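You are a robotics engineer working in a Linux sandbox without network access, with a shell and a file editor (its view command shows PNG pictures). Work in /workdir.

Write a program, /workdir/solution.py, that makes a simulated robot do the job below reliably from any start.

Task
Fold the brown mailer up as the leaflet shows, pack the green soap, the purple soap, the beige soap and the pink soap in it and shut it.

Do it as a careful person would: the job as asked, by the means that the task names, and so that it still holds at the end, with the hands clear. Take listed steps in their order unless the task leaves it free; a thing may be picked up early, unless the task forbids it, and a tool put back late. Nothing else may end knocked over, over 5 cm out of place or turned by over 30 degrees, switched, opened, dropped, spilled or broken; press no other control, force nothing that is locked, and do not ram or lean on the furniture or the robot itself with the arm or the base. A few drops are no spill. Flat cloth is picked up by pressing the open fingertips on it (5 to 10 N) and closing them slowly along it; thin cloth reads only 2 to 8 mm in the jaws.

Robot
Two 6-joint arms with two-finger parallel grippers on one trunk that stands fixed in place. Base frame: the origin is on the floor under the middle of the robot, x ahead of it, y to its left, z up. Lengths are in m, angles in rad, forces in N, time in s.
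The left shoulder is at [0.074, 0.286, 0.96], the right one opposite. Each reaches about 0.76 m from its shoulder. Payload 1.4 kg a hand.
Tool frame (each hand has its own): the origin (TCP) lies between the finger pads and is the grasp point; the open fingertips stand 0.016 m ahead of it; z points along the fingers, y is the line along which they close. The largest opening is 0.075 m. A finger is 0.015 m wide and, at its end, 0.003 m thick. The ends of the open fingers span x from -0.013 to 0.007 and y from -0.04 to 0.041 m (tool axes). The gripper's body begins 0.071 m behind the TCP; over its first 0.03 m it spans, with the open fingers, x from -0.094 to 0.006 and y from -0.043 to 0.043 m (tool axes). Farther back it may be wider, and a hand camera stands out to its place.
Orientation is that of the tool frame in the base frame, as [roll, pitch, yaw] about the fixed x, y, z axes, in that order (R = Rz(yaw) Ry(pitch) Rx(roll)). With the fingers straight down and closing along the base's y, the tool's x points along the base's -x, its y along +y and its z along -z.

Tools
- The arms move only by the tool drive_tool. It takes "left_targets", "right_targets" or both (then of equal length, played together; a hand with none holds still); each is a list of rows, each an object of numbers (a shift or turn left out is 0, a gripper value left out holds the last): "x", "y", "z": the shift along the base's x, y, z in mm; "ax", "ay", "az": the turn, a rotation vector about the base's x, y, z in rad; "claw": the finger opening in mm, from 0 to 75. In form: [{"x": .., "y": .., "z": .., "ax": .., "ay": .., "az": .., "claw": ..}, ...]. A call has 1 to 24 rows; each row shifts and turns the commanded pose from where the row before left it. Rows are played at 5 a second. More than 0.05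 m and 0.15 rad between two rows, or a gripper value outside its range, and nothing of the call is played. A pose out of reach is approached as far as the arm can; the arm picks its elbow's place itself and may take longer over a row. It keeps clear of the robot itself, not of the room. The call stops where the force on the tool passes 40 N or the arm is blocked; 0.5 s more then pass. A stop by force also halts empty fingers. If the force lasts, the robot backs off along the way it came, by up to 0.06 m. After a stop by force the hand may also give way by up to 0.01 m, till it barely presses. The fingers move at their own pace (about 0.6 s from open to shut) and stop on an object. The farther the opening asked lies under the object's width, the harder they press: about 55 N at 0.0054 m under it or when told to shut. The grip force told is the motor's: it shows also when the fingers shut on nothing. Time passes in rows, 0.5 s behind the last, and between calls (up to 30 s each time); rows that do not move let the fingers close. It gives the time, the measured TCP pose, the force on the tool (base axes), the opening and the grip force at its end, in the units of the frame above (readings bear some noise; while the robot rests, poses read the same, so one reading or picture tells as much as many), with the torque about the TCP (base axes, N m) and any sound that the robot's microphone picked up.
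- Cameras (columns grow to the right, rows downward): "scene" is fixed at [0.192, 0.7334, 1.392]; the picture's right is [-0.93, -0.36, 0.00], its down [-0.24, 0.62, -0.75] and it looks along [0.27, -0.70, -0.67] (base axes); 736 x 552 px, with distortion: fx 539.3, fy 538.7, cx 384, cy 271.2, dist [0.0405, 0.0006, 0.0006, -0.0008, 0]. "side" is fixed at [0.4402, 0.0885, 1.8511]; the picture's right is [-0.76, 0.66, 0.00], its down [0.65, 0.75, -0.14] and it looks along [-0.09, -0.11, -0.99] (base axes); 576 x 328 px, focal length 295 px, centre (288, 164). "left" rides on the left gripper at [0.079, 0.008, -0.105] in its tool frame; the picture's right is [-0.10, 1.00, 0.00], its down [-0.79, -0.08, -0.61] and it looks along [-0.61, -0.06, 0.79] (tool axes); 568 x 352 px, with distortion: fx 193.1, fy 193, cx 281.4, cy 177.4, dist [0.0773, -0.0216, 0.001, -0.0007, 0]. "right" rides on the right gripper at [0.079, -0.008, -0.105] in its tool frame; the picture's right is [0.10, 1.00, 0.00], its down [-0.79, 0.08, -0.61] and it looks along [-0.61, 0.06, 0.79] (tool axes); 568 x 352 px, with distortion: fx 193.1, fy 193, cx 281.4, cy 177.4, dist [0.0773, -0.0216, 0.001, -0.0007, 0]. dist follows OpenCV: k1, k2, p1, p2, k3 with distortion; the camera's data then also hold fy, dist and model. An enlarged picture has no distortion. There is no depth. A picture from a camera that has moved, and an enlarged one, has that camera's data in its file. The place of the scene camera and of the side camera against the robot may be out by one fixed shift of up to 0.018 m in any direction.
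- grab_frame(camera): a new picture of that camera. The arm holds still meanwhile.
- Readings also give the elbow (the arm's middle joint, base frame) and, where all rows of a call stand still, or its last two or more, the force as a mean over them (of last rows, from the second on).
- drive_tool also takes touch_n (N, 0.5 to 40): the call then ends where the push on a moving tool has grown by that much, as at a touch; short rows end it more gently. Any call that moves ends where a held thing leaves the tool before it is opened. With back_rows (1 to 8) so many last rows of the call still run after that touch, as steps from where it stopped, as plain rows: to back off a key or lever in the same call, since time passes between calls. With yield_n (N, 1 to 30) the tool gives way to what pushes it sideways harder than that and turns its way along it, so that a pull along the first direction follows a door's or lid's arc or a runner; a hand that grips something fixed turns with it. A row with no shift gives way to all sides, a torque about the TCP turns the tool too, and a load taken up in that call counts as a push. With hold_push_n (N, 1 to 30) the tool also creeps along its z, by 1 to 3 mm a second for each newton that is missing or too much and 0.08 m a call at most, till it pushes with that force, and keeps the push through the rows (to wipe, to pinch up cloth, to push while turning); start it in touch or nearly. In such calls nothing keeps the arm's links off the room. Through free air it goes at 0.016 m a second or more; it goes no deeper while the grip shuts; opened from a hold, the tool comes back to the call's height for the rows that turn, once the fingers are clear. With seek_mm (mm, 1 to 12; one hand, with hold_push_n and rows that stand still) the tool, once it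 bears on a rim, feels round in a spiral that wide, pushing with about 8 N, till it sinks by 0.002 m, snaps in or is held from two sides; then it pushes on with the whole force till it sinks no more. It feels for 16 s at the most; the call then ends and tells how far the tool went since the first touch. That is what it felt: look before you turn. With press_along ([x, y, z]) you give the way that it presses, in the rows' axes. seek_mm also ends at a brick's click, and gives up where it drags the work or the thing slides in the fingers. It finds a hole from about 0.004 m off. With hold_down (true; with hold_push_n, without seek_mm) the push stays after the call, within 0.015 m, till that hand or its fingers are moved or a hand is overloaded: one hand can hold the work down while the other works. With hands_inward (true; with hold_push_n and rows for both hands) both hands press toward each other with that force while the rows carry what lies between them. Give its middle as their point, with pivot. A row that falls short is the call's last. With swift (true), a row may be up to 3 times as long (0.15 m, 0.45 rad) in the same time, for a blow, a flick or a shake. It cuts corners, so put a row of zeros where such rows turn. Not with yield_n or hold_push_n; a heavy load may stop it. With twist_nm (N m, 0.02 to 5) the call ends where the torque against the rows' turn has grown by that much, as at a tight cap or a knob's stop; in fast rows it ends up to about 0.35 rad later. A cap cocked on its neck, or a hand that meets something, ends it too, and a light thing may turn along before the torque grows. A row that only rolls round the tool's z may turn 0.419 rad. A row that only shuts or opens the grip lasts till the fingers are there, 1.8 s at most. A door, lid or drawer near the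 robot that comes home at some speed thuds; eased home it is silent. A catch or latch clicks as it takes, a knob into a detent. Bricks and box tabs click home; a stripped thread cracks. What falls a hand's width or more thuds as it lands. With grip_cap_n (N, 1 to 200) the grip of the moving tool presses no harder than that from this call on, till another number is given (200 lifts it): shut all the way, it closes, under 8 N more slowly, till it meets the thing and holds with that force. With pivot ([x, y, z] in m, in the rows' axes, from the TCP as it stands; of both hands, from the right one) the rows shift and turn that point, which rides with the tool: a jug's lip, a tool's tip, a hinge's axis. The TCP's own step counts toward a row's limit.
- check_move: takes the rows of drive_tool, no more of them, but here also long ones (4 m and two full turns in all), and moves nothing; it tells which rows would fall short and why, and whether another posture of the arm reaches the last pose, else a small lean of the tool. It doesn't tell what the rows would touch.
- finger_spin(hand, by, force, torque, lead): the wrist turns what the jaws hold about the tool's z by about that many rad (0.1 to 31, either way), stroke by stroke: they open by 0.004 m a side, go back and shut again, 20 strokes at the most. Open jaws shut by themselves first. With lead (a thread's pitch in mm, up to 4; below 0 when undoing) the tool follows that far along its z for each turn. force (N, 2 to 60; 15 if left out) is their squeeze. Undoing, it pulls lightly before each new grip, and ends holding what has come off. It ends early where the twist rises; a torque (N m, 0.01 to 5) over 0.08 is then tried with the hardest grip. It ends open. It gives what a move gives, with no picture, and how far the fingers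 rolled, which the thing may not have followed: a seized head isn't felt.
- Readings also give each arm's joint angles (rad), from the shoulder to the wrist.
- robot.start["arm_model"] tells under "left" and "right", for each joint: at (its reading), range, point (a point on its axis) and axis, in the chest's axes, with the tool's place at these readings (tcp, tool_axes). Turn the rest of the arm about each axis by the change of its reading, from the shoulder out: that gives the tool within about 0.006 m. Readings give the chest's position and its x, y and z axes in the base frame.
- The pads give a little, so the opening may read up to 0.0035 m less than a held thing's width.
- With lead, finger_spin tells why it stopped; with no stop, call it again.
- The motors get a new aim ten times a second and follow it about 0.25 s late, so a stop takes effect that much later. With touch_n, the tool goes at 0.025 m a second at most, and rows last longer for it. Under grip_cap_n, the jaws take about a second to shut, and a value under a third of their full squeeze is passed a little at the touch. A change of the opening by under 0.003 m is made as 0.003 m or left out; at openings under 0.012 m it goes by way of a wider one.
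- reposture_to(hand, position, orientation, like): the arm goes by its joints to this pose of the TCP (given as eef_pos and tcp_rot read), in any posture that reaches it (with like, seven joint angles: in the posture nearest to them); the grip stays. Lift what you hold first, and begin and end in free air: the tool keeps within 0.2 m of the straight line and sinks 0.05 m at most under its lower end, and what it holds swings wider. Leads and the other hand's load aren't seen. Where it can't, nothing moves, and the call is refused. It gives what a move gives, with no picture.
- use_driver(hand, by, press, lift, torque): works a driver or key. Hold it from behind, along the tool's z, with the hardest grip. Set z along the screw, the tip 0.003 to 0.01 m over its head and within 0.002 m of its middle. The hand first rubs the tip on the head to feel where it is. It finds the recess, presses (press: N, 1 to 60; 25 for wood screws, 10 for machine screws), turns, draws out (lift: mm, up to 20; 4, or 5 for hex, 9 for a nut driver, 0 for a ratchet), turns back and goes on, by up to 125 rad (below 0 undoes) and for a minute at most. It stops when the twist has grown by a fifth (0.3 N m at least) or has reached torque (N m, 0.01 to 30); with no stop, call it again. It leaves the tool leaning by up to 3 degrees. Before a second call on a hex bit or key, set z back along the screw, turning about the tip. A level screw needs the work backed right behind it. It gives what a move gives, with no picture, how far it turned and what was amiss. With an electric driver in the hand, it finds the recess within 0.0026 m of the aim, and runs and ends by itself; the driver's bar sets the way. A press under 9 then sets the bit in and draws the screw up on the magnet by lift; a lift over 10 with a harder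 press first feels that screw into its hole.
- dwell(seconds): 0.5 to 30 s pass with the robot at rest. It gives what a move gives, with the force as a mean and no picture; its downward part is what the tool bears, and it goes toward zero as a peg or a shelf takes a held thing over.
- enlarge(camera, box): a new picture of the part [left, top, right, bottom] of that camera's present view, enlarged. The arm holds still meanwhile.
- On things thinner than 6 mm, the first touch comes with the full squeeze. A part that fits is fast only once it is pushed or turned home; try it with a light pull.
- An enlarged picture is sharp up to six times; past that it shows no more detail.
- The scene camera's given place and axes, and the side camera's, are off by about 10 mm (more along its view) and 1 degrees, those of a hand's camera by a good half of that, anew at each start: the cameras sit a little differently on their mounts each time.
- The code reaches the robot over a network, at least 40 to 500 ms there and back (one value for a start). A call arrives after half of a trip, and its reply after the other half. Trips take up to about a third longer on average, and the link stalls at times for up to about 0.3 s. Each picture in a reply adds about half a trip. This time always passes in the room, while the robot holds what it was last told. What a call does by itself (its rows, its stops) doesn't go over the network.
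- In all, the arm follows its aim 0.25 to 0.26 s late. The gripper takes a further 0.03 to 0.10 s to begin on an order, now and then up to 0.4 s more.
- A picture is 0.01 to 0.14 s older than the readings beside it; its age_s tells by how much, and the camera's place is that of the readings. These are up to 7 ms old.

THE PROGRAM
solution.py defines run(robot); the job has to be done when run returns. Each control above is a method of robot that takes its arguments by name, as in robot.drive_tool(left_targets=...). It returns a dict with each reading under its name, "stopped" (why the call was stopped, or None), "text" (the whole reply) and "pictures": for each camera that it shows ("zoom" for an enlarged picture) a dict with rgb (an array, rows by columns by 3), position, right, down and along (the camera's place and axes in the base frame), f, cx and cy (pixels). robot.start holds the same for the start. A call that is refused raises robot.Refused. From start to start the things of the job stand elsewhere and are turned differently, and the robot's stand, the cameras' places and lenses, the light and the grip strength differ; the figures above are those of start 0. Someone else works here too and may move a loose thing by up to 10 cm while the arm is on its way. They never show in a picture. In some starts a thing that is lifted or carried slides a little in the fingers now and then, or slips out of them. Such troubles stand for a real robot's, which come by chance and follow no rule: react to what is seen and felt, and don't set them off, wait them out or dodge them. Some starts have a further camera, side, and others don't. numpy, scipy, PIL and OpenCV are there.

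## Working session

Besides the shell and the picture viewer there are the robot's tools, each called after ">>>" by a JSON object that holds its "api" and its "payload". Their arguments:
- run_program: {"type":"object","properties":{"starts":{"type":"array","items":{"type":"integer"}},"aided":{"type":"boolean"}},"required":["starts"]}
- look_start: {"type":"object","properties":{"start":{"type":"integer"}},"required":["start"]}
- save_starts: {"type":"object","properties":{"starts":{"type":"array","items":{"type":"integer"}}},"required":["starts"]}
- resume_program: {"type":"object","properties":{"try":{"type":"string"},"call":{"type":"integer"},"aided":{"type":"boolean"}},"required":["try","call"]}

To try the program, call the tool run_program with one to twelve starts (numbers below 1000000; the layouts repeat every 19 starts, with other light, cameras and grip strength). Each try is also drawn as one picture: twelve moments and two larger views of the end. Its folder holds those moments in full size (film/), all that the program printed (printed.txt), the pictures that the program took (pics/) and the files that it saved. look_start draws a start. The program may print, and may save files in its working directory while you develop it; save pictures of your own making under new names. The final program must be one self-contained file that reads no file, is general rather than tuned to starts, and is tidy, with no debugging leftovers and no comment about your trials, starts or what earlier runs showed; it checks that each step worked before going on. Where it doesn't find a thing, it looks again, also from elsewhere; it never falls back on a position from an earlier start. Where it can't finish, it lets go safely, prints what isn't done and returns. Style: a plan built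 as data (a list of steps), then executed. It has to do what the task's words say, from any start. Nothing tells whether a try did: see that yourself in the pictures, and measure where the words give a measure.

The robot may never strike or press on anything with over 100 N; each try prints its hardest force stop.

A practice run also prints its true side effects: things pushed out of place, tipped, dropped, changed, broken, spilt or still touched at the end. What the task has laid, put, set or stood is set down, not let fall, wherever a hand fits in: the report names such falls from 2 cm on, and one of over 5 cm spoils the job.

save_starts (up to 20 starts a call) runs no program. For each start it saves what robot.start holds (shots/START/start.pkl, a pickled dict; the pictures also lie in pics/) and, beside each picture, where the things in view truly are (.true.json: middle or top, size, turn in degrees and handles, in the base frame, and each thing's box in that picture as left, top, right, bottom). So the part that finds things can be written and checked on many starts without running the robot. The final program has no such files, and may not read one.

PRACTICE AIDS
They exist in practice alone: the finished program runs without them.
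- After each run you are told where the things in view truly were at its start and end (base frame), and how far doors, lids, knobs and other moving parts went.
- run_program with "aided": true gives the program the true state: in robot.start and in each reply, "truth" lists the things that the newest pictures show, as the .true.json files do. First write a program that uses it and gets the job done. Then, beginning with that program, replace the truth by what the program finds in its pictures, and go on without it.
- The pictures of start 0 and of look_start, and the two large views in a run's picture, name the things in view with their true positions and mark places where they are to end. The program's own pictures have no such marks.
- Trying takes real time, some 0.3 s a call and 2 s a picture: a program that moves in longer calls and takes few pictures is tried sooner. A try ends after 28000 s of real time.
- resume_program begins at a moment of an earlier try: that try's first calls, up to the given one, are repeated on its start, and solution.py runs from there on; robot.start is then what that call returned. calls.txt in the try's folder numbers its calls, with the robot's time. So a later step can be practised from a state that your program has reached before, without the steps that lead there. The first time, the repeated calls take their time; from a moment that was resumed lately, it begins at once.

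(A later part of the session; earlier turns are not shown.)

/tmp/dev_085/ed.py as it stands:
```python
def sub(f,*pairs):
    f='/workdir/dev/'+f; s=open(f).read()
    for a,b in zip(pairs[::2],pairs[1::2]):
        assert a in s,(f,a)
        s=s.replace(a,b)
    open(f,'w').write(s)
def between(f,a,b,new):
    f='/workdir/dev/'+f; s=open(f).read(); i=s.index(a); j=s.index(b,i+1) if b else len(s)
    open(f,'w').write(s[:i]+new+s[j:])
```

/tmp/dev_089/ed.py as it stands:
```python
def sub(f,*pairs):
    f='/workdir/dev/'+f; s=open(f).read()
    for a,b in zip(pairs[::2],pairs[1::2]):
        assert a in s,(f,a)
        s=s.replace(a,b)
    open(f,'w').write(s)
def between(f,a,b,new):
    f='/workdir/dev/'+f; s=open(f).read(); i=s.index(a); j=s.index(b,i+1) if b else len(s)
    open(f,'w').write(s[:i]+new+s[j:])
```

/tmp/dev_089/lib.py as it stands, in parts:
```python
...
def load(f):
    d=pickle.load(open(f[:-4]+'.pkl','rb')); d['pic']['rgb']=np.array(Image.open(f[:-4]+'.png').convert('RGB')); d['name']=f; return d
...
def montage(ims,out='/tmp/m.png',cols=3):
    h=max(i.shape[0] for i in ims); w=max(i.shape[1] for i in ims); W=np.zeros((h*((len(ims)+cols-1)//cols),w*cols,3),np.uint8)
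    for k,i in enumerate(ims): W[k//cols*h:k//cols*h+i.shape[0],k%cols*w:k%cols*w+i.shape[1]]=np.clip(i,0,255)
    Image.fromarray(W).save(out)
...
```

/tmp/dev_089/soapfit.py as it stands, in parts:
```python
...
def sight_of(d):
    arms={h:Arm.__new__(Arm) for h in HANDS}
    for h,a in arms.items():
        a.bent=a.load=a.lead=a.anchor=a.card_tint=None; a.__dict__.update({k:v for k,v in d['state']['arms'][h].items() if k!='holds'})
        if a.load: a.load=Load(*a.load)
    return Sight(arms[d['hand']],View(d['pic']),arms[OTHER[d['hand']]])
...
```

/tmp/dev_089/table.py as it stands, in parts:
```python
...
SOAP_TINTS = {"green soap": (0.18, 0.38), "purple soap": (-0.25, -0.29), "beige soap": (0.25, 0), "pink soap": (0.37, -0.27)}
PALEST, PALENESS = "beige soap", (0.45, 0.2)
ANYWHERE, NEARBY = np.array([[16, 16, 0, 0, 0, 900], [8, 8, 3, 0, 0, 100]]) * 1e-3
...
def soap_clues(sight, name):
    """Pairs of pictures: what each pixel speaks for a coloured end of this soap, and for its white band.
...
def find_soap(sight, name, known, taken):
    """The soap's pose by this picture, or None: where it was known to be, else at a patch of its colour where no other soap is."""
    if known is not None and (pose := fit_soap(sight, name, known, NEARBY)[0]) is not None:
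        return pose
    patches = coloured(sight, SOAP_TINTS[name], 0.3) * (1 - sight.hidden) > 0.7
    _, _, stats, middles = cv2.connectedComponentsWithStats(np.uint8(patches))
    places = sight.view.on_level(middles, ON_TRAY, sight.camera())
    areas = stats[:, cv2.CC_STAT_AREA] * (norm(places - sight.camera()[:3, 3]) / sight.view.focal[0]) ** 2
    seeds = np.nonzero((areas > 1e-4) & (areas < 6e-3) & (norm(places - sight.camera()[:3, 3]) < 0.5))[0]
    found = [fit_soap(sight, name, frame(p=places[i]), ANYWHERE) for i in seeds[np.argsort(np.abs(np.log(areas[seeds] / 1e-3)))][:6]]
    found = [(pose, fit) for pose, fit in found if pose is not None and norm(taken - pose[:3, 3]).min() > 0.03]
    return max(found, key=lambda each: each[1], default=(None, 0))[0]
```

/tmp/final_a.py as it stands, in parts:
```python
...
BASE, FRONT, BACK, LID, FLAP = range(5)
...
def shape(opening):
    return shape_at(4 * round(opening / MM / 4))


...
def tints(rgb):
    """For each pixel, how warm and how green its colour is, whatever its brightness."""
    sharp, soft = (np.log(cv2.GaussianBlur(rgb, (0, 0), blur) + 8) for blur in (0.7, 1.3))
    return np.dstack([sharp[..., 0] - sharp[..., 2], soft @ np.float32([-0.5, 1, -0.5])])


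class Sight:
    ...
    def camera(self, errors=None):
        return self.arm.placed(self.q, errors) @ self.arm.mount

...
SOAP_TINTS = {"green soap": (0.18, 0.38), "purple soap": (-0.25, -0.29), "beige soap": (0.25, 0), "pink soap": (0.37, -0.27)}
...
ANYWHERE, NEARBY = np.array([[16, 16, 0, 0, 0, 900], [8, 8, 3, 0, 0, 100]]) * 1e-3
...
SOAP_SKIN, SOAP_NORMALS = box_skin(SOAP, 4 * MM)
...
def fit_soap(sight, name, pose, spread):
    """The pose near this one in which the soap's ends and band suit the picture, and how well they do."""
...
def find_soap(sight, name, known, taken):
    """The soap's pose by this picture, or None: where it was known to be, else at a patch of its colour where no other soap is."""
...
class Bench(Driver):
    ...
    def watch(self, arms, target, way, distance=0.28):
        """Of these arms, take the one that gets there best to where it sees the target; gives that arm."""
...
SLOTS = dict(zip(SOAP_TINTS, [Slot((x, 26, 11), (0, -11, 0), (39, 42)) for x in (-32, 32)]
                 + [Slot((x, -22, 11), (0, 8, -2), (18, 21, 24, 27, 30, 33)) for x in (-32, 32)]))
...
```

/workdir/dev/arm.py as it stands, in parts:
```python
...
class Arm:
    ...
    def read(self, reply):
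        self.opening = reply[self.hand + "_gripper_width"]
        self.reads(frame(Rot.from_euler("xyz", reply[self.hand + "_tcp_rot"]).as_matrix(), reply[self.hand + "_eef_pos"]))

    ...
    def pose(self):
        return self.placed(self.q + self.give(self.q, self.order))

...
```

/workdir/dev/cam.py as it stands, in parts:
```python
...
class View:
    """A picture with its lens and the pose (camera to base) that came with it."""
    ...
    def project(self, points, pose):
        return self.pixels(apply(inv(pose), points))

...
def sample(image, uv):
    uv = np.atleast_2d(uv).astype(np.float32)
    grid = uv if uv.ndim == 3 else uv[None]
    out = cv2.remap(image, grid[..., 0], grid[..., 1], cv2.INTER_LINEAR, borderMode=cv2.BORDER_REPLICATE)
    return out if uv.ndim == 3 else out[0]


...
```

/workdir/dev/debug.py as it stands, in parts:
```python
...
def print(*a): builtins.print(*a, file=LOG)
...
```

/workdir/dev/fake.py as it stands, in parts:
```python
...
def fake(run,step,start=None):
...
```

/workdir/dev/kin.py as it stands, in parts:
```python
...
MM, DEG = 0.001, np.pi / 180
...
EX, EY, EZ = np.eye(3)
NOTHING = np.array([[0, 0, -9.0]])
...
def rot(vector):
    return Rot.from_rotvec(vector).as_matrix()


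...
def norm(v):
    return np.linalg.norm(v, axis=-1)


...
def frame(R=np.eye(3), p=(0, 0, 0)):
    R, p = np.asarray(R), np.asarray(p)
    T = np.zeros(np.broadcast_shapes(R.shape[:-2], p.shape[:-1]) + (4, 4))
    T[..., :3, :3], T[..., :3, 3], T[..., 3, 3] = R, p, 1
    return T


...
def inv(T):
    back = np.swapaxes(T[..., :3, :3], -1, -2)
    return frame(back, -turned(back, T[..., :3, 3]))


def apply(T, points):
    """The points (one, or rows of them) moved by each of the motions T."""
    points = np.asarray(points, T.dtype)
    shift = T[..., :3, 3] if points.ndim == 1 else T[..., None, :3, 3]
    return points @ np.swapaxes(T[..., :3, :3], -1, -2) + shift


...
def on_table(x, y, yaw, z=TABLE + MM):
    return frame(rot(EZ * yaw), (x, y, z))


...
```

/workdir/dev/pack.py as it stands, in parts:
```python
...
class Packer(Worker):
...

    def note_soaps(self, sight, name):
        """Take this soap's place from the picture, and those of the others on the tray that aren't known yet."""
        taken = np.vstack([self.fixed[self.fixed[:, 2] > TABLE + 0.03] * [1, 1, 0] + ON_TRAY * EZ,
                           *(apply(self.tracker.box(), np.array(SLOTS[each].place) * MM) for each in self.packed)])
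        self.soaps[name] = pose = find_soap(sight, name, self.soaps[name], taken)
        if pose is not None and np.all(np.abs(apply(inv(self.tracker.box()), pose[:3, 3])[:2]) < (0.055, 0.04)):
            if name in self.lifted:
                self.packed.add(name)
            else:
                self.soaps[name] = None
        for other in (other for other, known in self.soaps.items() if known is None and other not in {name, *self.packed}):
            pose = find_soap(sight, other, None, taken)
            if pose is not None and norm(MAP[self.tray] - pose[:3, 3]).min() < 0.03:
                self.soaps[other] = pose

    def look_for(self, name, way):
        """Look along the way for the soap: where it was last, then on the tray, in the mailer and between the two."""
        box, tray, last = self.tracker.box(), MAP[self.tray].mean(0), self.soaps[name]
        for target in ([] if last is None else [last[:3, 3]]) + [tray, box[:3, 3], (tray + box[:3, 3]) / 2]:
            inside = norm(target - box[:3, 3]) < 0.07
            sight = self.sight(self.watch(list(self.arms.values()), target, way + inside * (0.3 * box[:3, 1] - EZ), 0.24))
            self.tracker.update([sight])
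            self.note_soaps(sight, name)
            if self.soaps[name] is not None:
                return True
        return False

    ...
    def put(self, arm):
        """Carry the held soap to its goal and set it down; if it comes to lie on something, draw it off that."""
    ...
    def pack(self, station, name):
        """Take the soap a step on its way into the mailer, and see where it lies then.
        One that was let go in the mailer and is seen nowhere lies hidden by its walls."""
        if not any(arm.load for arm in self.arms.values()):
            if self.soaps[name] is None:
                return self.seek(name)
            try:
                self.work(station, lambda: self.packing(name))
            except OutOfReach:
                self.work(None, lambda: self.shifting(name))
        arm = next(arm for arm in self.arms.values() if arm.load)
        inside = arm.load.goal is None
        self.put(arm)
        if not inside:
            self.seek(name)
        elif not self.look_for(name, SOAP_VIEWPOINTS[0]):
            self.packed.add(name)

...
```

```bash
cd /workdir && cat dev/debug.py dev/lib.py dev/soapfit.py dev/final.py dev/build.py dev/step.sh; ls runs | tail -40 | tr '\n' ' '; nproc; df -h /workdir | tail -1
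```

```text
# ================================================================ DEV ONLY
import pickle, base64, zlib, time, traceback, copy, builtins
from PIL import Image
np.set_printoptions(suppress=True, linewidth=200, precision=1)
class DBG: first = 0; fresh = {}; calls = 0; truth = {}; time = 0; folds = {}; place = None; cams = {}; grip = {}; probes = 1; notes = 0; states = 0; brief = ''; step = 0; stop = 99
LOG = open('log.txt', 'w', buffering=1)
def print(*a): builtins.print(*a, file=LOG)
def short(n): return ''.join(w[0] for w in n.split()) + {'wall top': 'T', 'wing': 'g', 'lid': 'id'}.get(n.split(' ', 1)[-1], '')
_call = Driver.call
def call(self, tool, **kw):
    r = _call(self, tool, **kw); DBG.calls += 1; DBG.time = r.get('time', DBG.time)
    for t in r.get('truth') or []:
        DBG.truth[t['name']] = t
    if tool != 'grab_frame': DBG.fresh = {}
    DBG.fresh.update({t['name'][13:].replace('lid wing', 'wing'): t['now'] for t in r.get('truth') or [] if 'now' in t})
    for k, v in r.items():
        if tool != 'check_move' and ((k == 'stopped' and v) or any(w in k for w in ('reach', 'sound', 'hear', 'short', 'micro'))): print(f'   !! c{DBG.calls} {k[:11]}: {str(v)[:110]}')
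    DBG.reply = r; DBG.grip.update({h: r[h + '_grasp_force'] for h in HANDS if h + '_grasp_force' in r})
    if r.get('stopped'): print('   ', [(h[0], apply(a.pose(), TIP) / MM, r[h + '_ft_force']) for h, a in self.arms.items()])
    for h, a in self.arms.items():
        if tool == 'drive_tool' and h + '_targets' in kw and norm(r[h + '_ft_force']) > 30: print(f'   ! c{DBG.calls} {h} ft', r[h + '_ft_force'], 'mine', a.effort())
    return r
Driver.call = call
def snapshot(b):
    t = b.tracker
    return copy.deepcopy(dict(arms={h: dict(a.__dict__, load=a.load and tuple(a.load)) for h, a in b.arms.items()}, tracker={k: v for k, v in t.__dict__.items() if k != 'arms'}))
def restore(b, s):
    for h, a in b.arms.items():
        a.bent = a.card_tint = a.load = a.lead = a.anchor = None; a.__dict__.update({k: v for k, v in copy.deepcopy(s['arms'][h]).items() if k != 'holds'})
        if a.load: a.load = Load(*a.load)
    b.tracker.locked = np.zeros(17, bool); b.tracker.rivals = []; b.tracker.__dict__.update(copy.deepcopy(s['tracker'])); b.tracker.adopt(b.tracker.state)
_shoot = Bench.shoot
def shoot(self, arm):
    v = _shoot(self, arm); r = DBG.reply
    pickle.dump(dict(pic={k: x for k, x in r['pictures'][arm.hand].items() if k != 'rgb'}, rgb=cv2.imencode('.png', r['pictures'][arm.hand]['rgb'])[1], hand=arm.hand, state=snapshot(self), truth=r.get('truth'), r={k: x for k, x in r.items() if k not in ('pictures', 'truth')}), open(f'c{DBG.calls:04d}_{arm.hand}.pkl', 'wb'))
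    return v
Bench.shoot = shoot
def folds_text(b):
    o = ''
    for i, n in enumerate(BLANK.names):
        a, t = b.tracker.folds[i] / DEG, DBG.fresh.get(n)
        if (abs(a - DBG.folds.get(n, (0, 0))[0]) > 2.5 or (t is not None and abs(t - DBG.folds.get(n, (0, 0))[1]) > 2.5)):
            o += f' {short(n)}={a:.0f}' + (f'({t:.0f})' if t is not None else ''); DBG.folds[n] = (a, t if t is not None else a)
    m = DBG.truth.get('brown mailer')
    p = (round(m['centre'][0] * 1e3), round(m['centre'][1] * 1e3), round(m['centre'][2] * 1e3) - 741, round(m['yaw']), m['tilt']) if m else tuple(np.round(b.tracker.place * [1e3, 1e3, 1 / DEG]).astype(int).tolist())
    if DBG.place is None or np.abs(np.subtract(p, DBG.place)).max() > 2:
        o += ' M' + str(p).replace(' ', ''); DBG.place = p
    return o
_update = Tracker.update
def update(self, sights, creases=None, least=0.7):
    arm = sights[-1].arm
    if creases is not None: pickle.dump(creases, open(f'g{DBG.calls:04d}.pkl', 'wb'))
    p0 = apply(inv(self.box()) @ arm.pose(), TIP); q = _update(self, sights, creases, least); p1 = apply(inv(self.box()) @ arm.pose(), TIP)
    print(f'  c{DBG.calls} ' + ('survey' if creases is not None else f'look {arm.hand[0]}') + f' {self.share:.2f} d{norm(p1 - p0) / MM:.1f}' + folds_text(DBG.bench))
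    return q
Tracker.update = update
def describe(b, c):
    R = b.tracker.box()[:3, :3].T @ c.poses()[0][:3, :3]
    return f'{c.arm.hand[0]} s{c.score:.1f} z{np.round(R[:, 2] * 10).astype(int)} x{np.round(R[:, 0] * 10).astype(int)}'
_do = Bench.do
def do(self, way):
    name = (way.job.strokes[0].course if 'side_job' in way.job.perform.__qualname__ else way.job.perform).__qualname__.split('.')[1]; DBG.brief += name[0]
    print(f'  c{DBG.calls} {name} at{np.round(self.tracker.place * [1e3, 1e3, 1 / DEG]).astype(int)}', describe(self, way.work), '| hold ' + describe(self, way.hold) if way.hold else '')
    return _do(self, way)
Bench.do = do
def probe(b, arm, tag=''):
    if DBG.probes: b.shoot(arm)
    T = inv(b.tracker.box()) @ arm.pose()
    print(f'  c{DBG.calls} . {tag} tip{apply(T, TIP) / MM} w{arm.opening / MM:.1f} g{DBG.grip.get(arm.hand, 0):.0f} F{np.round(b.tracker.box()[:3, :3].T @ arm.effort()).astype(int)}' + folds_text(b))
Bench.probe = probe
def note(b, arm, tag):
    if DBG.notes: print(f'  c{DBG.calls} : {tag}')
Bench.note = note
def zoom(b, tag, cam='scene', half=0.16, p=None):
    if cam not in DBG.cams: DBG.cams[cam] = b.call('grab_frame', camera=cam)['pictures'][cam]
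    c = DBG.cams[cam]; d = (b.tracker.box()[:3, 3] + [0, 0, 0.05] if p is None else p) - c['position']; z = d @ c['along']
    u = c['cx'] + c['f'] * d @ c['right'] / z; v = c['cy'] + c['f'] * d @ c['down'] / z; H, W = c['rgb'].shape[:2]; h = half * c['f'] / z; w = h * W / H
    r = b.call('enlarge', camera=cam, box=[int(max(0, u - w)), int(max(0, v - h)), int(min(W, u + w)), int(min(H, v + h))])
    Image.fromarray(r['pictures']['zoom']['rgb']).save(f'z{DBG.calls:04d}_{tag}.png'); print(f'  c{DBG.calls} zoom {tag}' + folds_text(b))
def save_state(b, k):
    s = snapshot(b)
    s['bench'] = {n: v for n, v in b.__dict__.items() if n not in ('robot', 'arms', 'tracker')}
    s['calls'] = DBG.calls; s['step'] = k
    pickle.dump(s, open(f'state{DBG.states:02d}.pkl', 'wb')); DBG.states += 1
def run(robot):
    t0 = time.time(); first = 0
    if STATES and robot.start.get('time', 1) > 0:
        def off(st):
            arms = pickle.loads(zlib.decompress(base64.b64decode(st)))['arms']
            return min([norm((a['reading'] @ a['told_mount'])[:3, 3] - robot.start['pictures'][h]['position']) for h, a in arms.items() if h in robot.start.get('pictures', {})] + [norm(a['reading'][:3, 3] - robot.start[h + '_eef_pos']) for h, a in arms.items() if h + '_eef_pos' in robot.start])
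        STATE = min(STATES.values(), key=off)
        b = Packer.__new__(Packer); b.robot = robot; b.heard = []; b.arms = {h: Arm.__new__(Arm) for h in HANDS}; b.tracker = Tracker.__new__(Tracker); b.tracker.arms = b.arms
        b.caution = 1; b.shaken = False; b.lifted = set(SOAP_TINTS); b.squeezed = None; b.swung = set(); b.tried = {h: [] for h in HANDS}; b.fixed, b.tray, b.soaps, b.packed, b.clicks, b.edge = NOTHING, None, dict.fromkeys(SOAP_TINTS), set(), dict.fromkeys(SIDES, 0), 0.2
        s = pickle.loads(zlib.decompress(base64.b64decode(STATE))); restore(b, s); b.__dict__.update(s['bench']); first = DBG.first or s['step']; DBG.calls = s['calls']
    else: b = Packer(robot); DBG.stop = getattr(DBG, 'fresh_stop', DBG.stop)
    DBG.bench = b; ok = True
    for t in robot.start.get('truth') or []: DBG.truth[t['name']] = t
    try:
        for k, step in list(enumerate(PLAN))[first:DBG.stop]:
            def act(b):
                print(f'== {k} s{DBG.states} c{DBG.calls} t{DBG.time:.0f} real{time.time() - t0:.0f} cpu{time.process_time():.0f}', step.what); save_state(b, k)
                try: step.act(b)
                except Exception: DBG.brief += '!'; raise
            DBG.brief += f' {k}'
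            ok = carry_out(b, step._replace(act=act))
            if not ok: break
        print(f'== {k + bool(ok)} s{DBG.states} c{DBG.calls} end'); save_state(b, k + bool(ok))
        if DBG.stop == 99: b.retire()
    except Exception:
        ok = False; print(traceback.format_exc()); DBG.brief += ' CRASH ' + traceback.format_exc().splitlines()[-1][:100]
    builtins.print('OK' if ok else 'FAIL', f't{DBG.time:.0f} real{time.time() - t0:.0f}', DBG.brief)
import sys,glob,pickle,numpy as np,cv2,os
from PIL import Image
from scipy.optimize import least_squares
from scipy import ndimage
np.set_printoptions(suppress=True,linewidth=200,precision=2)
for _f in os.environ.get('MODS','kin cam').split(): exec(compile(open(f'/workdir/dev/{_f}.py').read(),f'/workdir/dev/{_f}.py','exec'))
rad,deg=np.radians,np.degrees
def load(f):
    d=pickle.load(open(f[:-4]+'.pkl','rb')); d['pic']['rgb']=np.array(Image.open(f[:-4]+'.png').convert('RGB')); d['name']=f; return d
def reading(r,h): return frame(Rot.from_euler('xyz',r[h+'_tcp_rot']).as_matrix(),r[h+'_eef_pos'])
def montage(ims,out='/tmp/m.png',cols=3):
    h=max(i.shape[0] for i in ims); w=max(i.shape[1] for i in ims); W=np.zeros((h*((len(ims)+cols-1)//cols),w*cols,3),np.uint8)
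    for k,i in enumerate(ims): W[k//cols*h:k//cols*h+i.shape[0],k%cols*w:k%cols*w+i.shape[1]]=np.clip(i,0,255)
    Image.fromarray(W).save(out)
def shot(f):
    d=pickle.load(open(f,'rb')); d['pic']['rgb']=cv2.imdecode(d['rgb'],1); return d
# soapfit.py name runglob: offline soap fits against the truth
import sys,os; sys.path.insert(0,'/workdir/dev')
from fake import *
import lib
name=sys.argv[1]+' soap'
exec(compile(open('/workdir/dev/table.py').read(),'table','exec'),lib.__dict__)
def sight_of(d):
    arms={h:Arm.__new__(Arm) for h in HANDS}
    for h,a in arms.items():
        a.bent=a.load=a.lead=a.anchor=a.card_tint=None; a.__dict__.update({k:v for k,v in d['state']['arms'][h].items() if k!='holds'})
        if a.load: a.load=Load(*a.load)
    return Sight(arms[d['hand']],View(d['pic']),arms[OTHER[d['hand']]])
if __name__=='__main__':
  rng=np.random.default_rng(0)
  for run in [r for g in sys.argv[2:] for r in sorted(glob.glob(f'/workdir/runs/{g}'))]:
    o=''
    for f in sorted(glob.glob(run+'/c*.pkl')):
        d=pickle.load(open(f,'rb')); t={x['name']:x for x in d['truth'] or []}.get(name)
        a=d['state']['arms'][d['hand']]
        if not t or a.get('card_tint') is None or a.get('load') or not d['state']['tracker'].get('locked',np.zeros(1)).sum()>10: continue
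        if norm(np.array(t['centre'])-d['pic']['position'])>0.33 or t['centre'][2]<0.7535: continue
        d['pic']['rgb']=cv2.imdecode(d['rgb'],1); s=sight_of(d); T=frame(rot(EZ*t['yaw']*DEG),t['centre'])
        uv=s.view.project(apply(T,SOAP_SKIN),s.camera())
        if (sample(s.hidden,uv)>0.1).mean()>0.2 or not s.view.holds(uv).all(): continue
        def err(p):
            if p is None: return '-'
            e=inv(T)@p; return '%.0f/%.0f'%(norm(e[:2,3])/MM,(np.arctan2(e[1,0],e[0,0])/DEG+90)%180-90)
        prior=nudge(T,rng.normal(size=6)*[0.005,0.005,0,0,0,0.08]); r=[]
        for lib.PALEST in ('beige soap',''):
            r+=[err(lib.fit_soap(s,name,prior,NEARBY)[0]),err(lib.find_soap(s,name,None,NOTHING))]
        o+=f" c{int(f.split('/')[-1][1:5])}[{r[0]} {r[1]}|{r[2]} {r[3]}]"
    if o: print(run[14:],o,flush=True)
import re,ast,sys,collections
mods='kin cam blank body arm track table bench skills place pack plan'.split()
src=''.join(open(f'/workdir/dev/{m}.py').read() for m in mods)
src=''.join(l for l in src.splitlines(True) if not re.match(r'\s*self\.(probe|note)\(',l))
tree=ast.parse(src)
open('/workdir/solution.py','w').write(src)
used=collections.Counter()
defined=[]
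for n in ast.walk(tree):
    if isinstance(n,ast.Name): (defined.append(n.id) if isinstance(n.ctx,ast.Store) else used.update([n.id]))
    elif isinstance(n,ast.Attribute): (defined.append(n.attr) if isinstance(n.ctx,ast.Store) else used.update([n.attr]))
    elif isinstance(n,(ast.FunctionDef,ast.ClassDef)): defined.append(n.name)
    elif isinstance(n,ast.alias): defined.append((n.asname or n.name).split('.')[0])
print('unused',sorted({d for d in defined if not used[d]}))
for f in ast.walk(tree):
    if isinstance(f,ast.FunctionDef):
        st={n.id for n in ast.walk(f) if isinstance(n,ast.Name) and isinstance(n.ctx,ast.Store)}|{a.arg for a in f.args.args}
        ld={n.id for n in ast.walk(f) if isinstance(n,ast.Name) and isinstance(n.ctx,ast.Load)}
        if st-ld-{'_','self'}: print('local',f.name,st-ld-{'_','self'})
print(len(src.splitlines()),'lines; longest',max(map(len,src.splitlines())))
import sys,glob,pickle,base64,zlib,ast,os,re
# build.py exp.py [run state]...
mods=os.environ.get('MODS','kin cam blank body arm track table bench skills place pack plan').split()
src=''.join(open(f'/workdir/dev/{m}.py').read() for m in mods)+open('/workdir/dev/debug.py').read()+'\n'+open(sys.argv[1]).read()
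st={}
for run,k in zip(sys.argv[2::2],sys.argv[3::2]):
    d='/workdir/runs/'+run.replace('_','_start') if 'start' not in run else '/workdir/runs/'+run
    raw=open(f'{d}/state{int(k):02d}.pkl','rb').read(); call=pickle.loads(raw)['calls']
    t=[float(l.split()[1]) for l in open(d+'/calls.txt') if l.split()[0]==str(call)][0]
    st[t]=base64.b64encode(zlib.compress(raw)).decode()
    print('resume',os.path.basename(d),'call',call,'t',t)
src+=f'\nSTATES={st!r}\n'; ast.parse(src); open('/workdir/solution.py','w').write(src)
#!/bin/bash
# step.sh run_start step [notes]
f=/workdir/runs/${1%_*}_start${1#*_}/log.txt
awk -v k=$2 '/^==/{p=($2==k)} p' $f | { [ -n "$3" ] && cat || grep -v " : "; } | sed 's/  */ /g; s/\[ /[/g; s/ real[0-9]* cpu[0-9]*.*//' | cut -c1-190
085_start26 085_start30 085_start32 085_start33 085_start34 085_start37 085_start39 085_start41 085_start42 085_start47 085_start48 086_start33 087_start39 088_start26 088_start41 089_start38 089_start40 089_start43 089_start44 089_start45 089_start46 089_start51 089_start52 089_start53 089_start56 089_start58 089_start60 090_start51 091_start114 091_start115 091_start116 091_start117 091_start118 091_start120 091_start121 091_start127 091_start128 091_start129 091_start131 091_start132 2
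/dev/vda        252G  7.8G   74G  10% /
```

```bash
cd /workdir && cat > /tmp/t1.py <<'E'
exec(open('/workdir/dev/fake.py').read())
import lib
exec(compile(open('/workdir/dev/table.py').read(),'table','exec'),lib.__dict__)
class S: pass
def sight(f):
    p=json.load(open(f+'.json')); p['rgb']=np.array(Image.open(f+'.png').convert('RGB'))
    s=S(); s.view=View(p); s.tints=tints(s.view.rgb); s.hidden=np.zeros(s.view.rgb.shape[:2],np.float32); s.camera=lambda: s.view.pose
    t=s.tints.reshape(-1,2); w=t[(t[:,0]>np.quantile(t[:,0],0.92))]; s.card_tint=np.median(s.tints[10:60,380:440].reshape(-1,2),0)
    warmer, greener = np.moveaxis(s.tints - np.float32(s.card_tint), -1, 0); s.card = np.clip(1.5 + warmer / 0.28, 0, 1) * (np.abs(greener) < 0.11)
    return s
s=sight('/workdir/runs/091_start120/pics/1007_left'); np.set_printoptions(precision=2); print(s.card_tint)
cl=[c for c,_ in lib.soap_clues(s,'beige soap')]
crop=lambda a:cv2.resize(a[50:190,230:400],None,fx=3,fy=3,interpolation=0)
g=lambda a:np.dstack([a]*3)*255
montage([crop(s.view.rgb),crop(g(s.card)),crop(g(cl[1]/2+.5)),crop(g(cl[2]/2+.5)),crop(g(np.clip((s.tints[...,0]-s.card_tint[0]+0.5)/0.6,0,1))),crop(g(np.clip((s.tints[...,1]-s.card_tint[1]+0.2)/0.4,0,1)))])
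E
python3 /tmp/t1.py
```

```text
[0.4  0.07]
```

View /tmp/m.png

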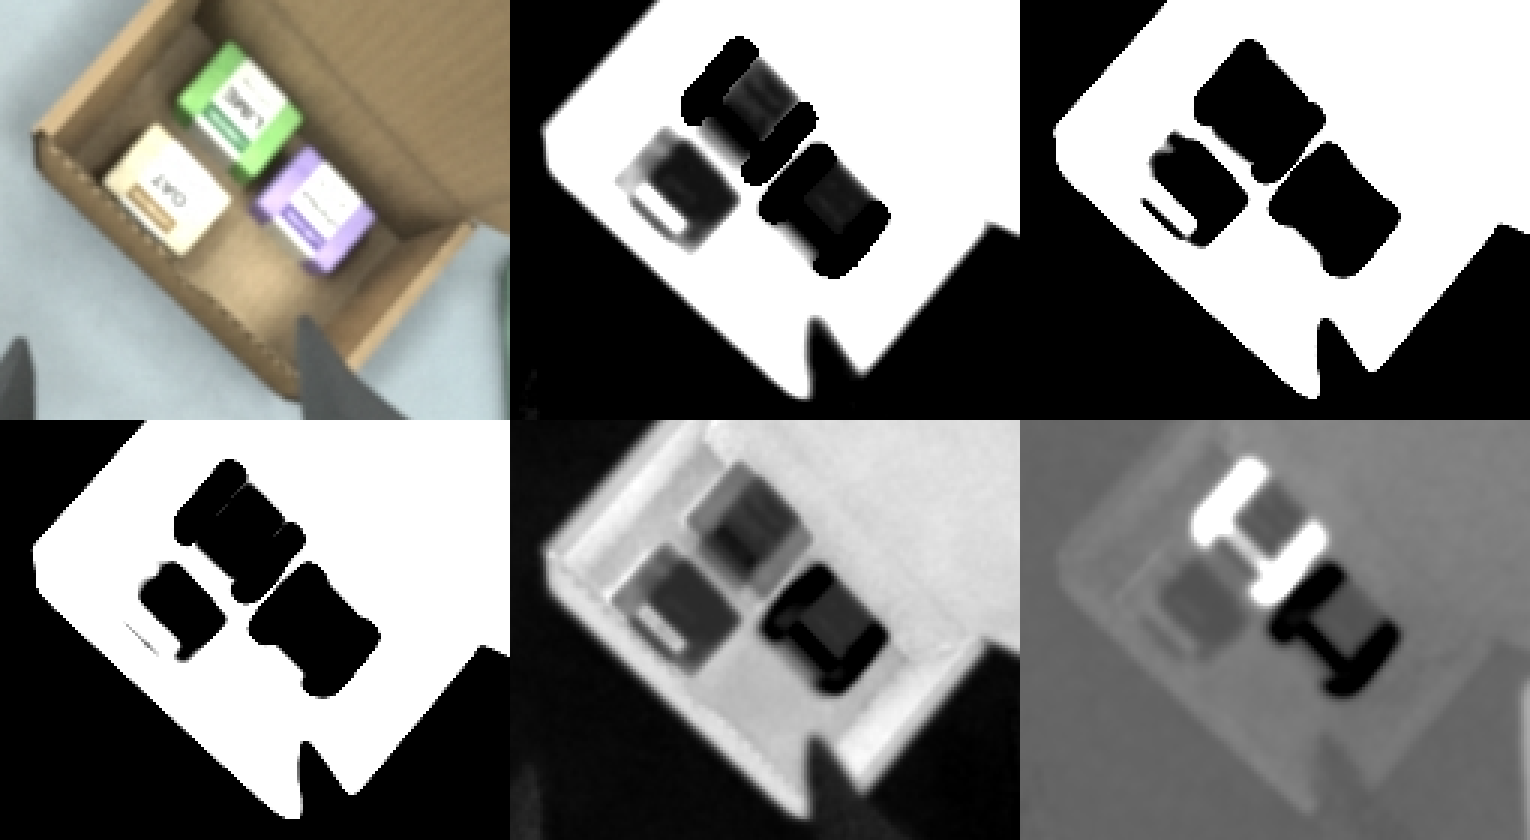

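```bash
cd /workdir && cat > /tmp/t2.py <<'E'
exec(open('/tmp/t1.py').read().split("s=sight(")[0])
np.set_printoptions(precision=3)
for n in '1013_left 1015_left 1030_left 1032_left 1036_left 1038_left 1040_left 1050_left 1069_left 1073_left'.split():
    s=sight('/workdir/runs/091_start120/pics/'+n); s.card_tint=np.array([0.4,0.07])
    o=n
    for name in ('beige soap','pink soap'):
        p=lib.find_soap(s,name,None,NOTHING)
        o+=f' {name[:4]} '+('-' if p is None else str(p[:3,3])+str([(k[:4],round(float(lib.fit_soap(s,k,p,NEARBY)[1]),2)) for k in SOAP_TINTS]))
    print(o)
E
python3 /tmp/t2.py
cat > /tmp/t3.py <<'E'
import sys; sys.argv=['x','beige']
__name__='x'
exec(open('/workdir/dev/soapfit.py').read())
for run in sorted(glob.glob('/workdir/runs/089_*')+glob.glob('/workdir/runs/09[0]_*')):
    o=''; o2=''
    for f in sorted(glob.glob(run+'/c*.pkl')):
        d=pickle.load(open(f,'rb')); tr={x['name']:x for x in d['truth'] or []}
        a=d['state']['arms'][d['hand']]
        if a.get('card_tint') is None or a.get('load') or not d['state']['tracker'].get('locked',np.zeros(1)).sum()>10: continue
        if 'beige soap' not in tr or 'green soap' not in tr: continue
        d['pic']['rgb']=cv2.imdecode(d['rgb'],1); s=sight_of(d); t=tr['beige soap']; T=frame(rot(EZ*t['yaw']*DEG),t['centre'])
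        box=on_table(*d['state']['tracker']['state'][34:37])
        if norm(np.array(t['centre'])-d['pic']['position'])<0.33 and t['centre'][2]>0.7535:
            p=lib.fit_soap(s,'beige soap',T,NEARBY)[0]
            if p is not None: o+=' '+''.join(k[:2] if lib.fit_soap(s,k,p,NEARBY)[0] is not None else '.' for k in SOAP_TINTS if k!='beige soap')
        if abs(s.camera()[2,2])>0.85 and norm(s.camera()[:3,3]-box[:3,3])<0.33 and d['state']['tracker']['state'][37+LID]<0.3:
            r=[]
            for k in SOAP_TINTS:
                top=SOAP_SKIN[(SOAP_NORMALS[:,2]>0)]*[0.7,0.7,1]+np.array(SLOTS[k].place)*MM
                uv=s.view.project(apply(box,top),s.camera()); v=np.mean((1-sample(s.card,uv))*(1-sample(s.hidden,uv)))
                r.append(('I' if k in tr and tr[k]['centre'][2]<0.7535 else 'o')+'%d'%(v*100))
            o2+=' ['+' '.join(r)+']'
    print(run[14:],o,'\n   ',o2,flush=True)
E
python3 /tmp/t3.py
```

```text
1013_left beig - pink [ 0.518 -0.07   0.754][('gree', 0.0), ('purp', 0.0), ('beig', 0.0), ('pink', 1.61)]
1015_left beig - pink [ 0.52  -0.062  0.754][('gree', 0.0), ('purp', 0.0), ('beig', 0.0), ('pink', 1.64)]
1030_left beig - pink [ 0.52  -0.071  0.754][('gree', 0.0), ('purp', 0.0), ('beig', 0.0), ('pink', 1.72)]
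1032_left beig - pink [ 0.521 -0.063  0.754][('gree', 0.0), ('purp', 0.0), ('beig', 0.0), ('pink', 1.8)]
1036_left beig - pink [ 0.507 -0.054  0.754][('gree', 0.0), ('purp', 0.0), ('beig', 0.0), ('pink', 1.61)]
1038_left beig - pink -
1040_left beig - pink [ 0.537 -0.07   0.754][('gree', 0.0), ('purp', 0.0), ('beig', 0.0), ('pink', 2.06)]
1050_left beig - pink -
1069_left beig - pink [ 0.52  -0.062  0.754][('gree', 0.0), ('purp', 0.0), ('beig', 0.0), ('pink', 1.81)]
1073_left beig - pink [ 0.507 -0.055  0.754][('gree', 0.0), ('purp', 0.0), ('beig', 0.0), ('pink', 1.61)]
089_start38  ... ... ... ... 
     [I68 o0 o0 o0] [I63 I68 o0 o0] [I70 I30 I28 o0] [I29 I70 I28 I71] [I65 I54 I27 I72]
089_start40  ... ... ... ... 
     [I73 o0 o0 o0] [I77 I79 o0 o0] [I73 I30 I45 o0] [I35 I68 I51 I51]
089_start43  ... gr.. ... ... ... 
     [o0 o0 o0 o0] [I71 o0 o0 o0] [I78 I81 o0 o0] [I74 I1 I32 o0] [I37 I80 I35 I71] [I94 I87 I44 I86]
089_start44  ... ... 
     [I67 o0 o0 o0] [I68 I68 o0 o0] [I69 I73 I38 o0] [I68 I70 I34 I73] [I77 I74 I30 I66] [I0 I0 I0 I0]
089_start45  ... ... ... ... 
     [o0 o0 o0 o0] [I64 o0 o0 o0] [I62 I73 o0 o0] [I67 I77 I31 o0] [I68 I77 I35 I77] [I70 I78 I52 I73]
089_start46  ... gr.. ... ... ... 
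     [I65 o0 o0 o0] [I83 o75 o0 o0] [I62 o0 I33 o0] [I37 o74 I45 I68] [I97 o74 I46 I73]
089_start51  
    
089_start52  ... ... ... 
     [I47 o0 o0 o0] [I0 o0 o0 o0] [I55 I75 o0 o0] [I45 I27 I18 o0] [I36 I74 I26 I75]
089_start53  ... ... ... 
     [I89 o0 o0 o0] [I71 I77 o0 o0] [I38 I77 I44 I68] [I94 I82 I46 I92]
089_start56  ... gr.. ... ... ... ... 
     [o0 o0 o0 o0] [I44 o0 o0 o0] [I0 o0 o0 o0] [I72 I76 o0 o0] [I0 I0 o0 o0] [I0 I0 I0 o0] [I47 I75 I47 I71] [I55 I42 I29 I67]
089_start58  ... ... ... ... 
     [o0 o0 o0 o0] [I64 o0 o0 o0] [I59 I67 o0 o0] [I60 I4 I37 o0] [I14 I69 I51 I80] [I75 I60 I37 I76]
089_start60  ... ... ... ... 
     [o0 o0 o0 o0] [I69 o0 o0 o0] [I78 I76 o0 o0] [I62 I50 I24 o0] [I69 I60 I49 o15] [I78 I78 I40 o0] [I74 I72 I59 o0] [I77 I75 I52 I81] [I85 I73 I51 I70]
090_start51  
    
```

```bash
cd /workdir && cat > /tmp/t2.py <<'E'
exec(open('/tmp/t1.py').read().split("s=sight(")[0])
np.set_printoptions(precision=3)
s=sight('/workdir/runs/091_start120/pics/029_right'); 
for f in ('023_left','036_left','040_left'):
    s=sight('/workdir/runs/091_start120/pics/'+f); t=s.tints.reshape(-1,2); print(f,np.median(t[t[:,0]>0.25],0))
for ct in ([0.37,0.03],[0.35,0.05],[0.45,0.04],[0.33,0.02]):
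  for n in '1013_left 1015_left 1032_left 1036_left 1069_left'.split():
    s=sight('/workdir/runs/091_start120/pics/'+n); s.card_tint=np.array(ct)
    o=f'{ct} {n}'
    for name in ('beige soap',):
        p=lib.find_soap(s,name,None,NOTHING)
        o+=f' {name[:4]} '+('-' if p is None else str(p[:3,3])+str([(k[:4],round(float(lib.fit_soap(s,k,p,NEARBY)[1]),2)) for k in SOAP_TINTS]))
    print(o)
E
python3 /tmp/t2.py
```

```text
023_left [ 0.329 -0.012]
036_left [0.341 0.05 ]
040_left [0.335 0.061]
[0.37, 0.03] 1013_left beig -
[0.37, 0.03] 1015_left beig -
[0.37, 0.03] 1032_left beig -
[0.37, 0.03] 1036_left beig -
[0.37, 0.03] 1069_left beig -
[0.35, 0.05] 1013_left beig -
[0.35, 0.05] 1015_left beig -
[0.35, 0.05] 1032_left beig [ 0.441 -0.108  0.754][('gree', 0.0), ('purp', 0.0), ('beig', 1.7), ('pink', 0.0)]
[0.35, 0.05] 1036_left beig -
[0.35, 0.05] 1069_left beig -
[0.45, 0.04] 1013_left beig -
[0.45, 0.04] 1015_left beig -
[0.45, 0.04] 1032_left beig -
[0.45, 0.04] 1036_left beig -
[0.45, 0.04] 1069_left beig -
[0.33, 0.02] 1013_left beig [ 0.518 -0.069  0.754][('gree', 0.0), ('purp', 0.0), ('beig', 1.64), ('pink', 1.53)]
[0.33, 0.02] 1015_left beig [ 0.52  -0.062  0.754][('gree', 0.0), ('purp', 0.0), ('beig', 1.74), ('pink', 1.71)]
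[0.33, 0.02] 1032_left beig [ 0.52  -0.063  0.754][('gree', 0.0), ('purp', 0.0), ('beig', 1.68), ('pink', 1.73)]
[0.33, 0.02] 1036_left beig [ 0.508 -0.055  0.754][('gree', 0.0), ('purp', 0.0), ('beig', 1.47), ('pink', 1.57)]
[0.33, 0.02] 1069_left beig [ 0.52  -0.062  0.754][('gree', 0.0), ('purp', 0.0), ('beig', 1.72), ('pink', 1.76)]
```

```bash
cd /workdir && cat > /tmp/p1.py <<'E'
import sys; sys.path.insert(0,'/workdir/dev')
from ed import *
sub('table.py','PALEST, PALENESS = "beige soap", (0.45, 0.2)','PALEST, LIKE_PALEST, PALENESS = "beige soap", "pink soap", (0.45, 0.2)',
'''    found = [(pose, fit) for pose, fit in found if pose is not None and norm(taken - pose[:3, 3]).min() > 0.03]
    return max(found, key=lambda each: each[1], default=(None, 0))[0]
''','''    found = [(pose, fit) for pose, fit in found if pose is not None and norm(taken - pose[:3, 3]).min() > 0.03
             and (name != PALEST or fit_soap(sight, LIKE_PALEST, pose, NEARBY)[0] is None)]
    return max(found, key=lambda each: each[1], default=(None, 0))[0]


def stands_out(sight, pose):
    """Whether something other than card is seen where the top of a soap in this pose would be."""
    uv = sight.view.project(apply(pose, SOAP_SKIN[SOAP_NORMALS[:, 2] > 0] * (0.7, 0.7, 1)), sight.camera())
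    return np.mean((1 - sample(sight.card, uv)) * (1 - sample(sight.hidden, uv))) > 0.2
''')
sub('pack.py','''    def note_soaps(self, sight, name):''','''    def inside(self, pose):
        return pose is not None and np.all(np.abs(apply(inv(self.tracker.box()), pose[:3, 3])[:2]) < (0.055, 0.04))

    def note_soaps(self, sight, name):''',
'''        self.soaps[name] = pose = find_soap(sight, name, self.soaps[name], taken)
        if pose is not None and np.all(np.abs(apply(inv(self.tracker.box()), pose[:3, 3])[:2]) < (0.055, 0.04)):
''','''        if not (self.inside(self.soaps[name]) and stands_out(sight, self.soaps[name])):
            self.soaps[name] = find_soap(sight, name, self.soaps[name], taken)
        if self.inside(self.soaps[name]):
''','''            inside = norm(target - box[:3, 3]) < 0.07
            sight = self.sight(self.watch(list(self.arms.values()), target, way + inside * (0.3 * box[:3, 1] - EZ), 0.24))''',
'''            walled = norm(target - box[:3, 3]) < 0.07
            sight = self.sight(self.watch(list(self.arms.values()), target, way + walled * (0.3 * box[:3, 1] - EZ), 0.24))''',
'''        inside = arm.load.goal is None
        self.put(arm)
        if not inside:
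''','''        self.put(arm)
        if not self.inside(self.soaps[name]):
''')
E
python3 /tmp/p1.py; grep -n "no free way" -B14 -A12 runs/089_start52/log.txt | cut -c1-170 | grep -v " : " | head -70; ls runs/089_start52/state*; grep -n "^==" runs/089_start52/log.txt | tail -12 | cut -c1-100
```

```text
406-  c952 . bent holder[ 1.1  1.4 -0. ] tip[ 57.   40.3 116.1] w0.0 g22 F[-2  4  1] rwg=86(145)
411-  c966 survey 0.94 d1.7 tf=-4(1) rwg=86(86)
412-== 19 s32 c966 t1869 real3778 cpu89 folding the left wing
413-  c966 bend at[414  87 -45] r s2.0 z[ 7  7 -3] x[ 1 -5 -9] | hold l s2.9 z[  3  -1 -10] x[-10   0  -3]
414-  c969 look l 0.96 d1.0
415:folding the left wing: no free way for the right hand
416-  c981 survey 0.94 d1.5 tf=-5(-2)
417-== 19 s33 c981 t1899 real3818 cpu93 folding the left wing
418-  c981 bend at[413  86 -45] r s1.9 z[ 7  7 -3] x[ -2  -2 -10] | hold l s2.0 z[  2  -1 -10] x[-10   0  -2]
419-  c984 look l 0.97 d1.4
420-  c993 look r 0.83 d1.4
421-  c999 . set miss[1.  0.8 4.1] tip[-113.6   76.6  128.1] w0.0 g25 F[ 0  1 -3]
runs/089_start52/state00.pkl
runs/089_start52/state01.pkl
runs/089_start52/state02.pkl
runs/089_start52/state03.pkl
runs/089_start52/state04.pkl
runs/089_start52/state05.pkl
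runs/089_start52/state06.pkl
runs/089_start52/state07.pkl
runs/089_start52/state08.pkl
runs/089_start52/state09.pkl
runs/089_start52/state10.pkl
runs/089_start52/state11.pkl
runs/089_start52/state12.pkl
runs/089_start52/state13.pkl
runs/089_start52/state14.pkl
runs/089_start52/state15.pkl
runs/089_start52/state16.pkl
runs/089_start52/state17.pkl
runs/089_start52/state18.pkl
runs/089_start52/state19.pkl
runs/089_start52/state20.pkl
runs/089_start52/state21.pkl
runs/089_start52/state22.pkl
runs/089_start52/state23.pkl
runs/089_start52/state24.pkl
runs/089_start52/state25.pkl
runs/089_start52/state26.pkl
runs/089_start52/state27.pkl
runs/089_start52/state28.pkl
runs/089_start52/state29.pkl
runs/089_start52/state30.pkl
runs/089_start52/state31.pkl
runs/089_start52/state32.pkl
runs/089_start52/state33.pkl
runs/089_start52/state34.pkl
runs/089_start52/state35.pkl
runs/089_start52/state36.pkl
runs/089_start52/state37.pkl
368:== 16 s26 c849 t1660 real3437 cpu82 packing the beige soap
372:== 16 s27 c860 t1676 real3457 cpu83 packing the beige soap
376:== 16 s28 c870 t1689 real3474 cpu83 packing the beige soap
379:== 16 s29 c881 t1707 real3497 cpu83 packing the beige soap
385:== 17 s30 c900 t1740 real3540 cpu85 packing the pink soap
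391:== 18 s31 c927 t1799 real3614 cpu87 folding the right wing
412:== 19 s32 c966 t1869 real3778 cpu89 folding the left wing
417:== 19 s33 c981 t1899 real3818 cpu93 folding the left wing
438:== 20 s34 c1024 t1979 real4004 cpu99 folding the tuck flap
449:== 21 s35 c1048 t2055 real4147 cpu101 folding the lid
454:== 22 s36 c1067 t2117 real4247 cpu103 folding the lid
467:== 23 s37 c1100 end
```

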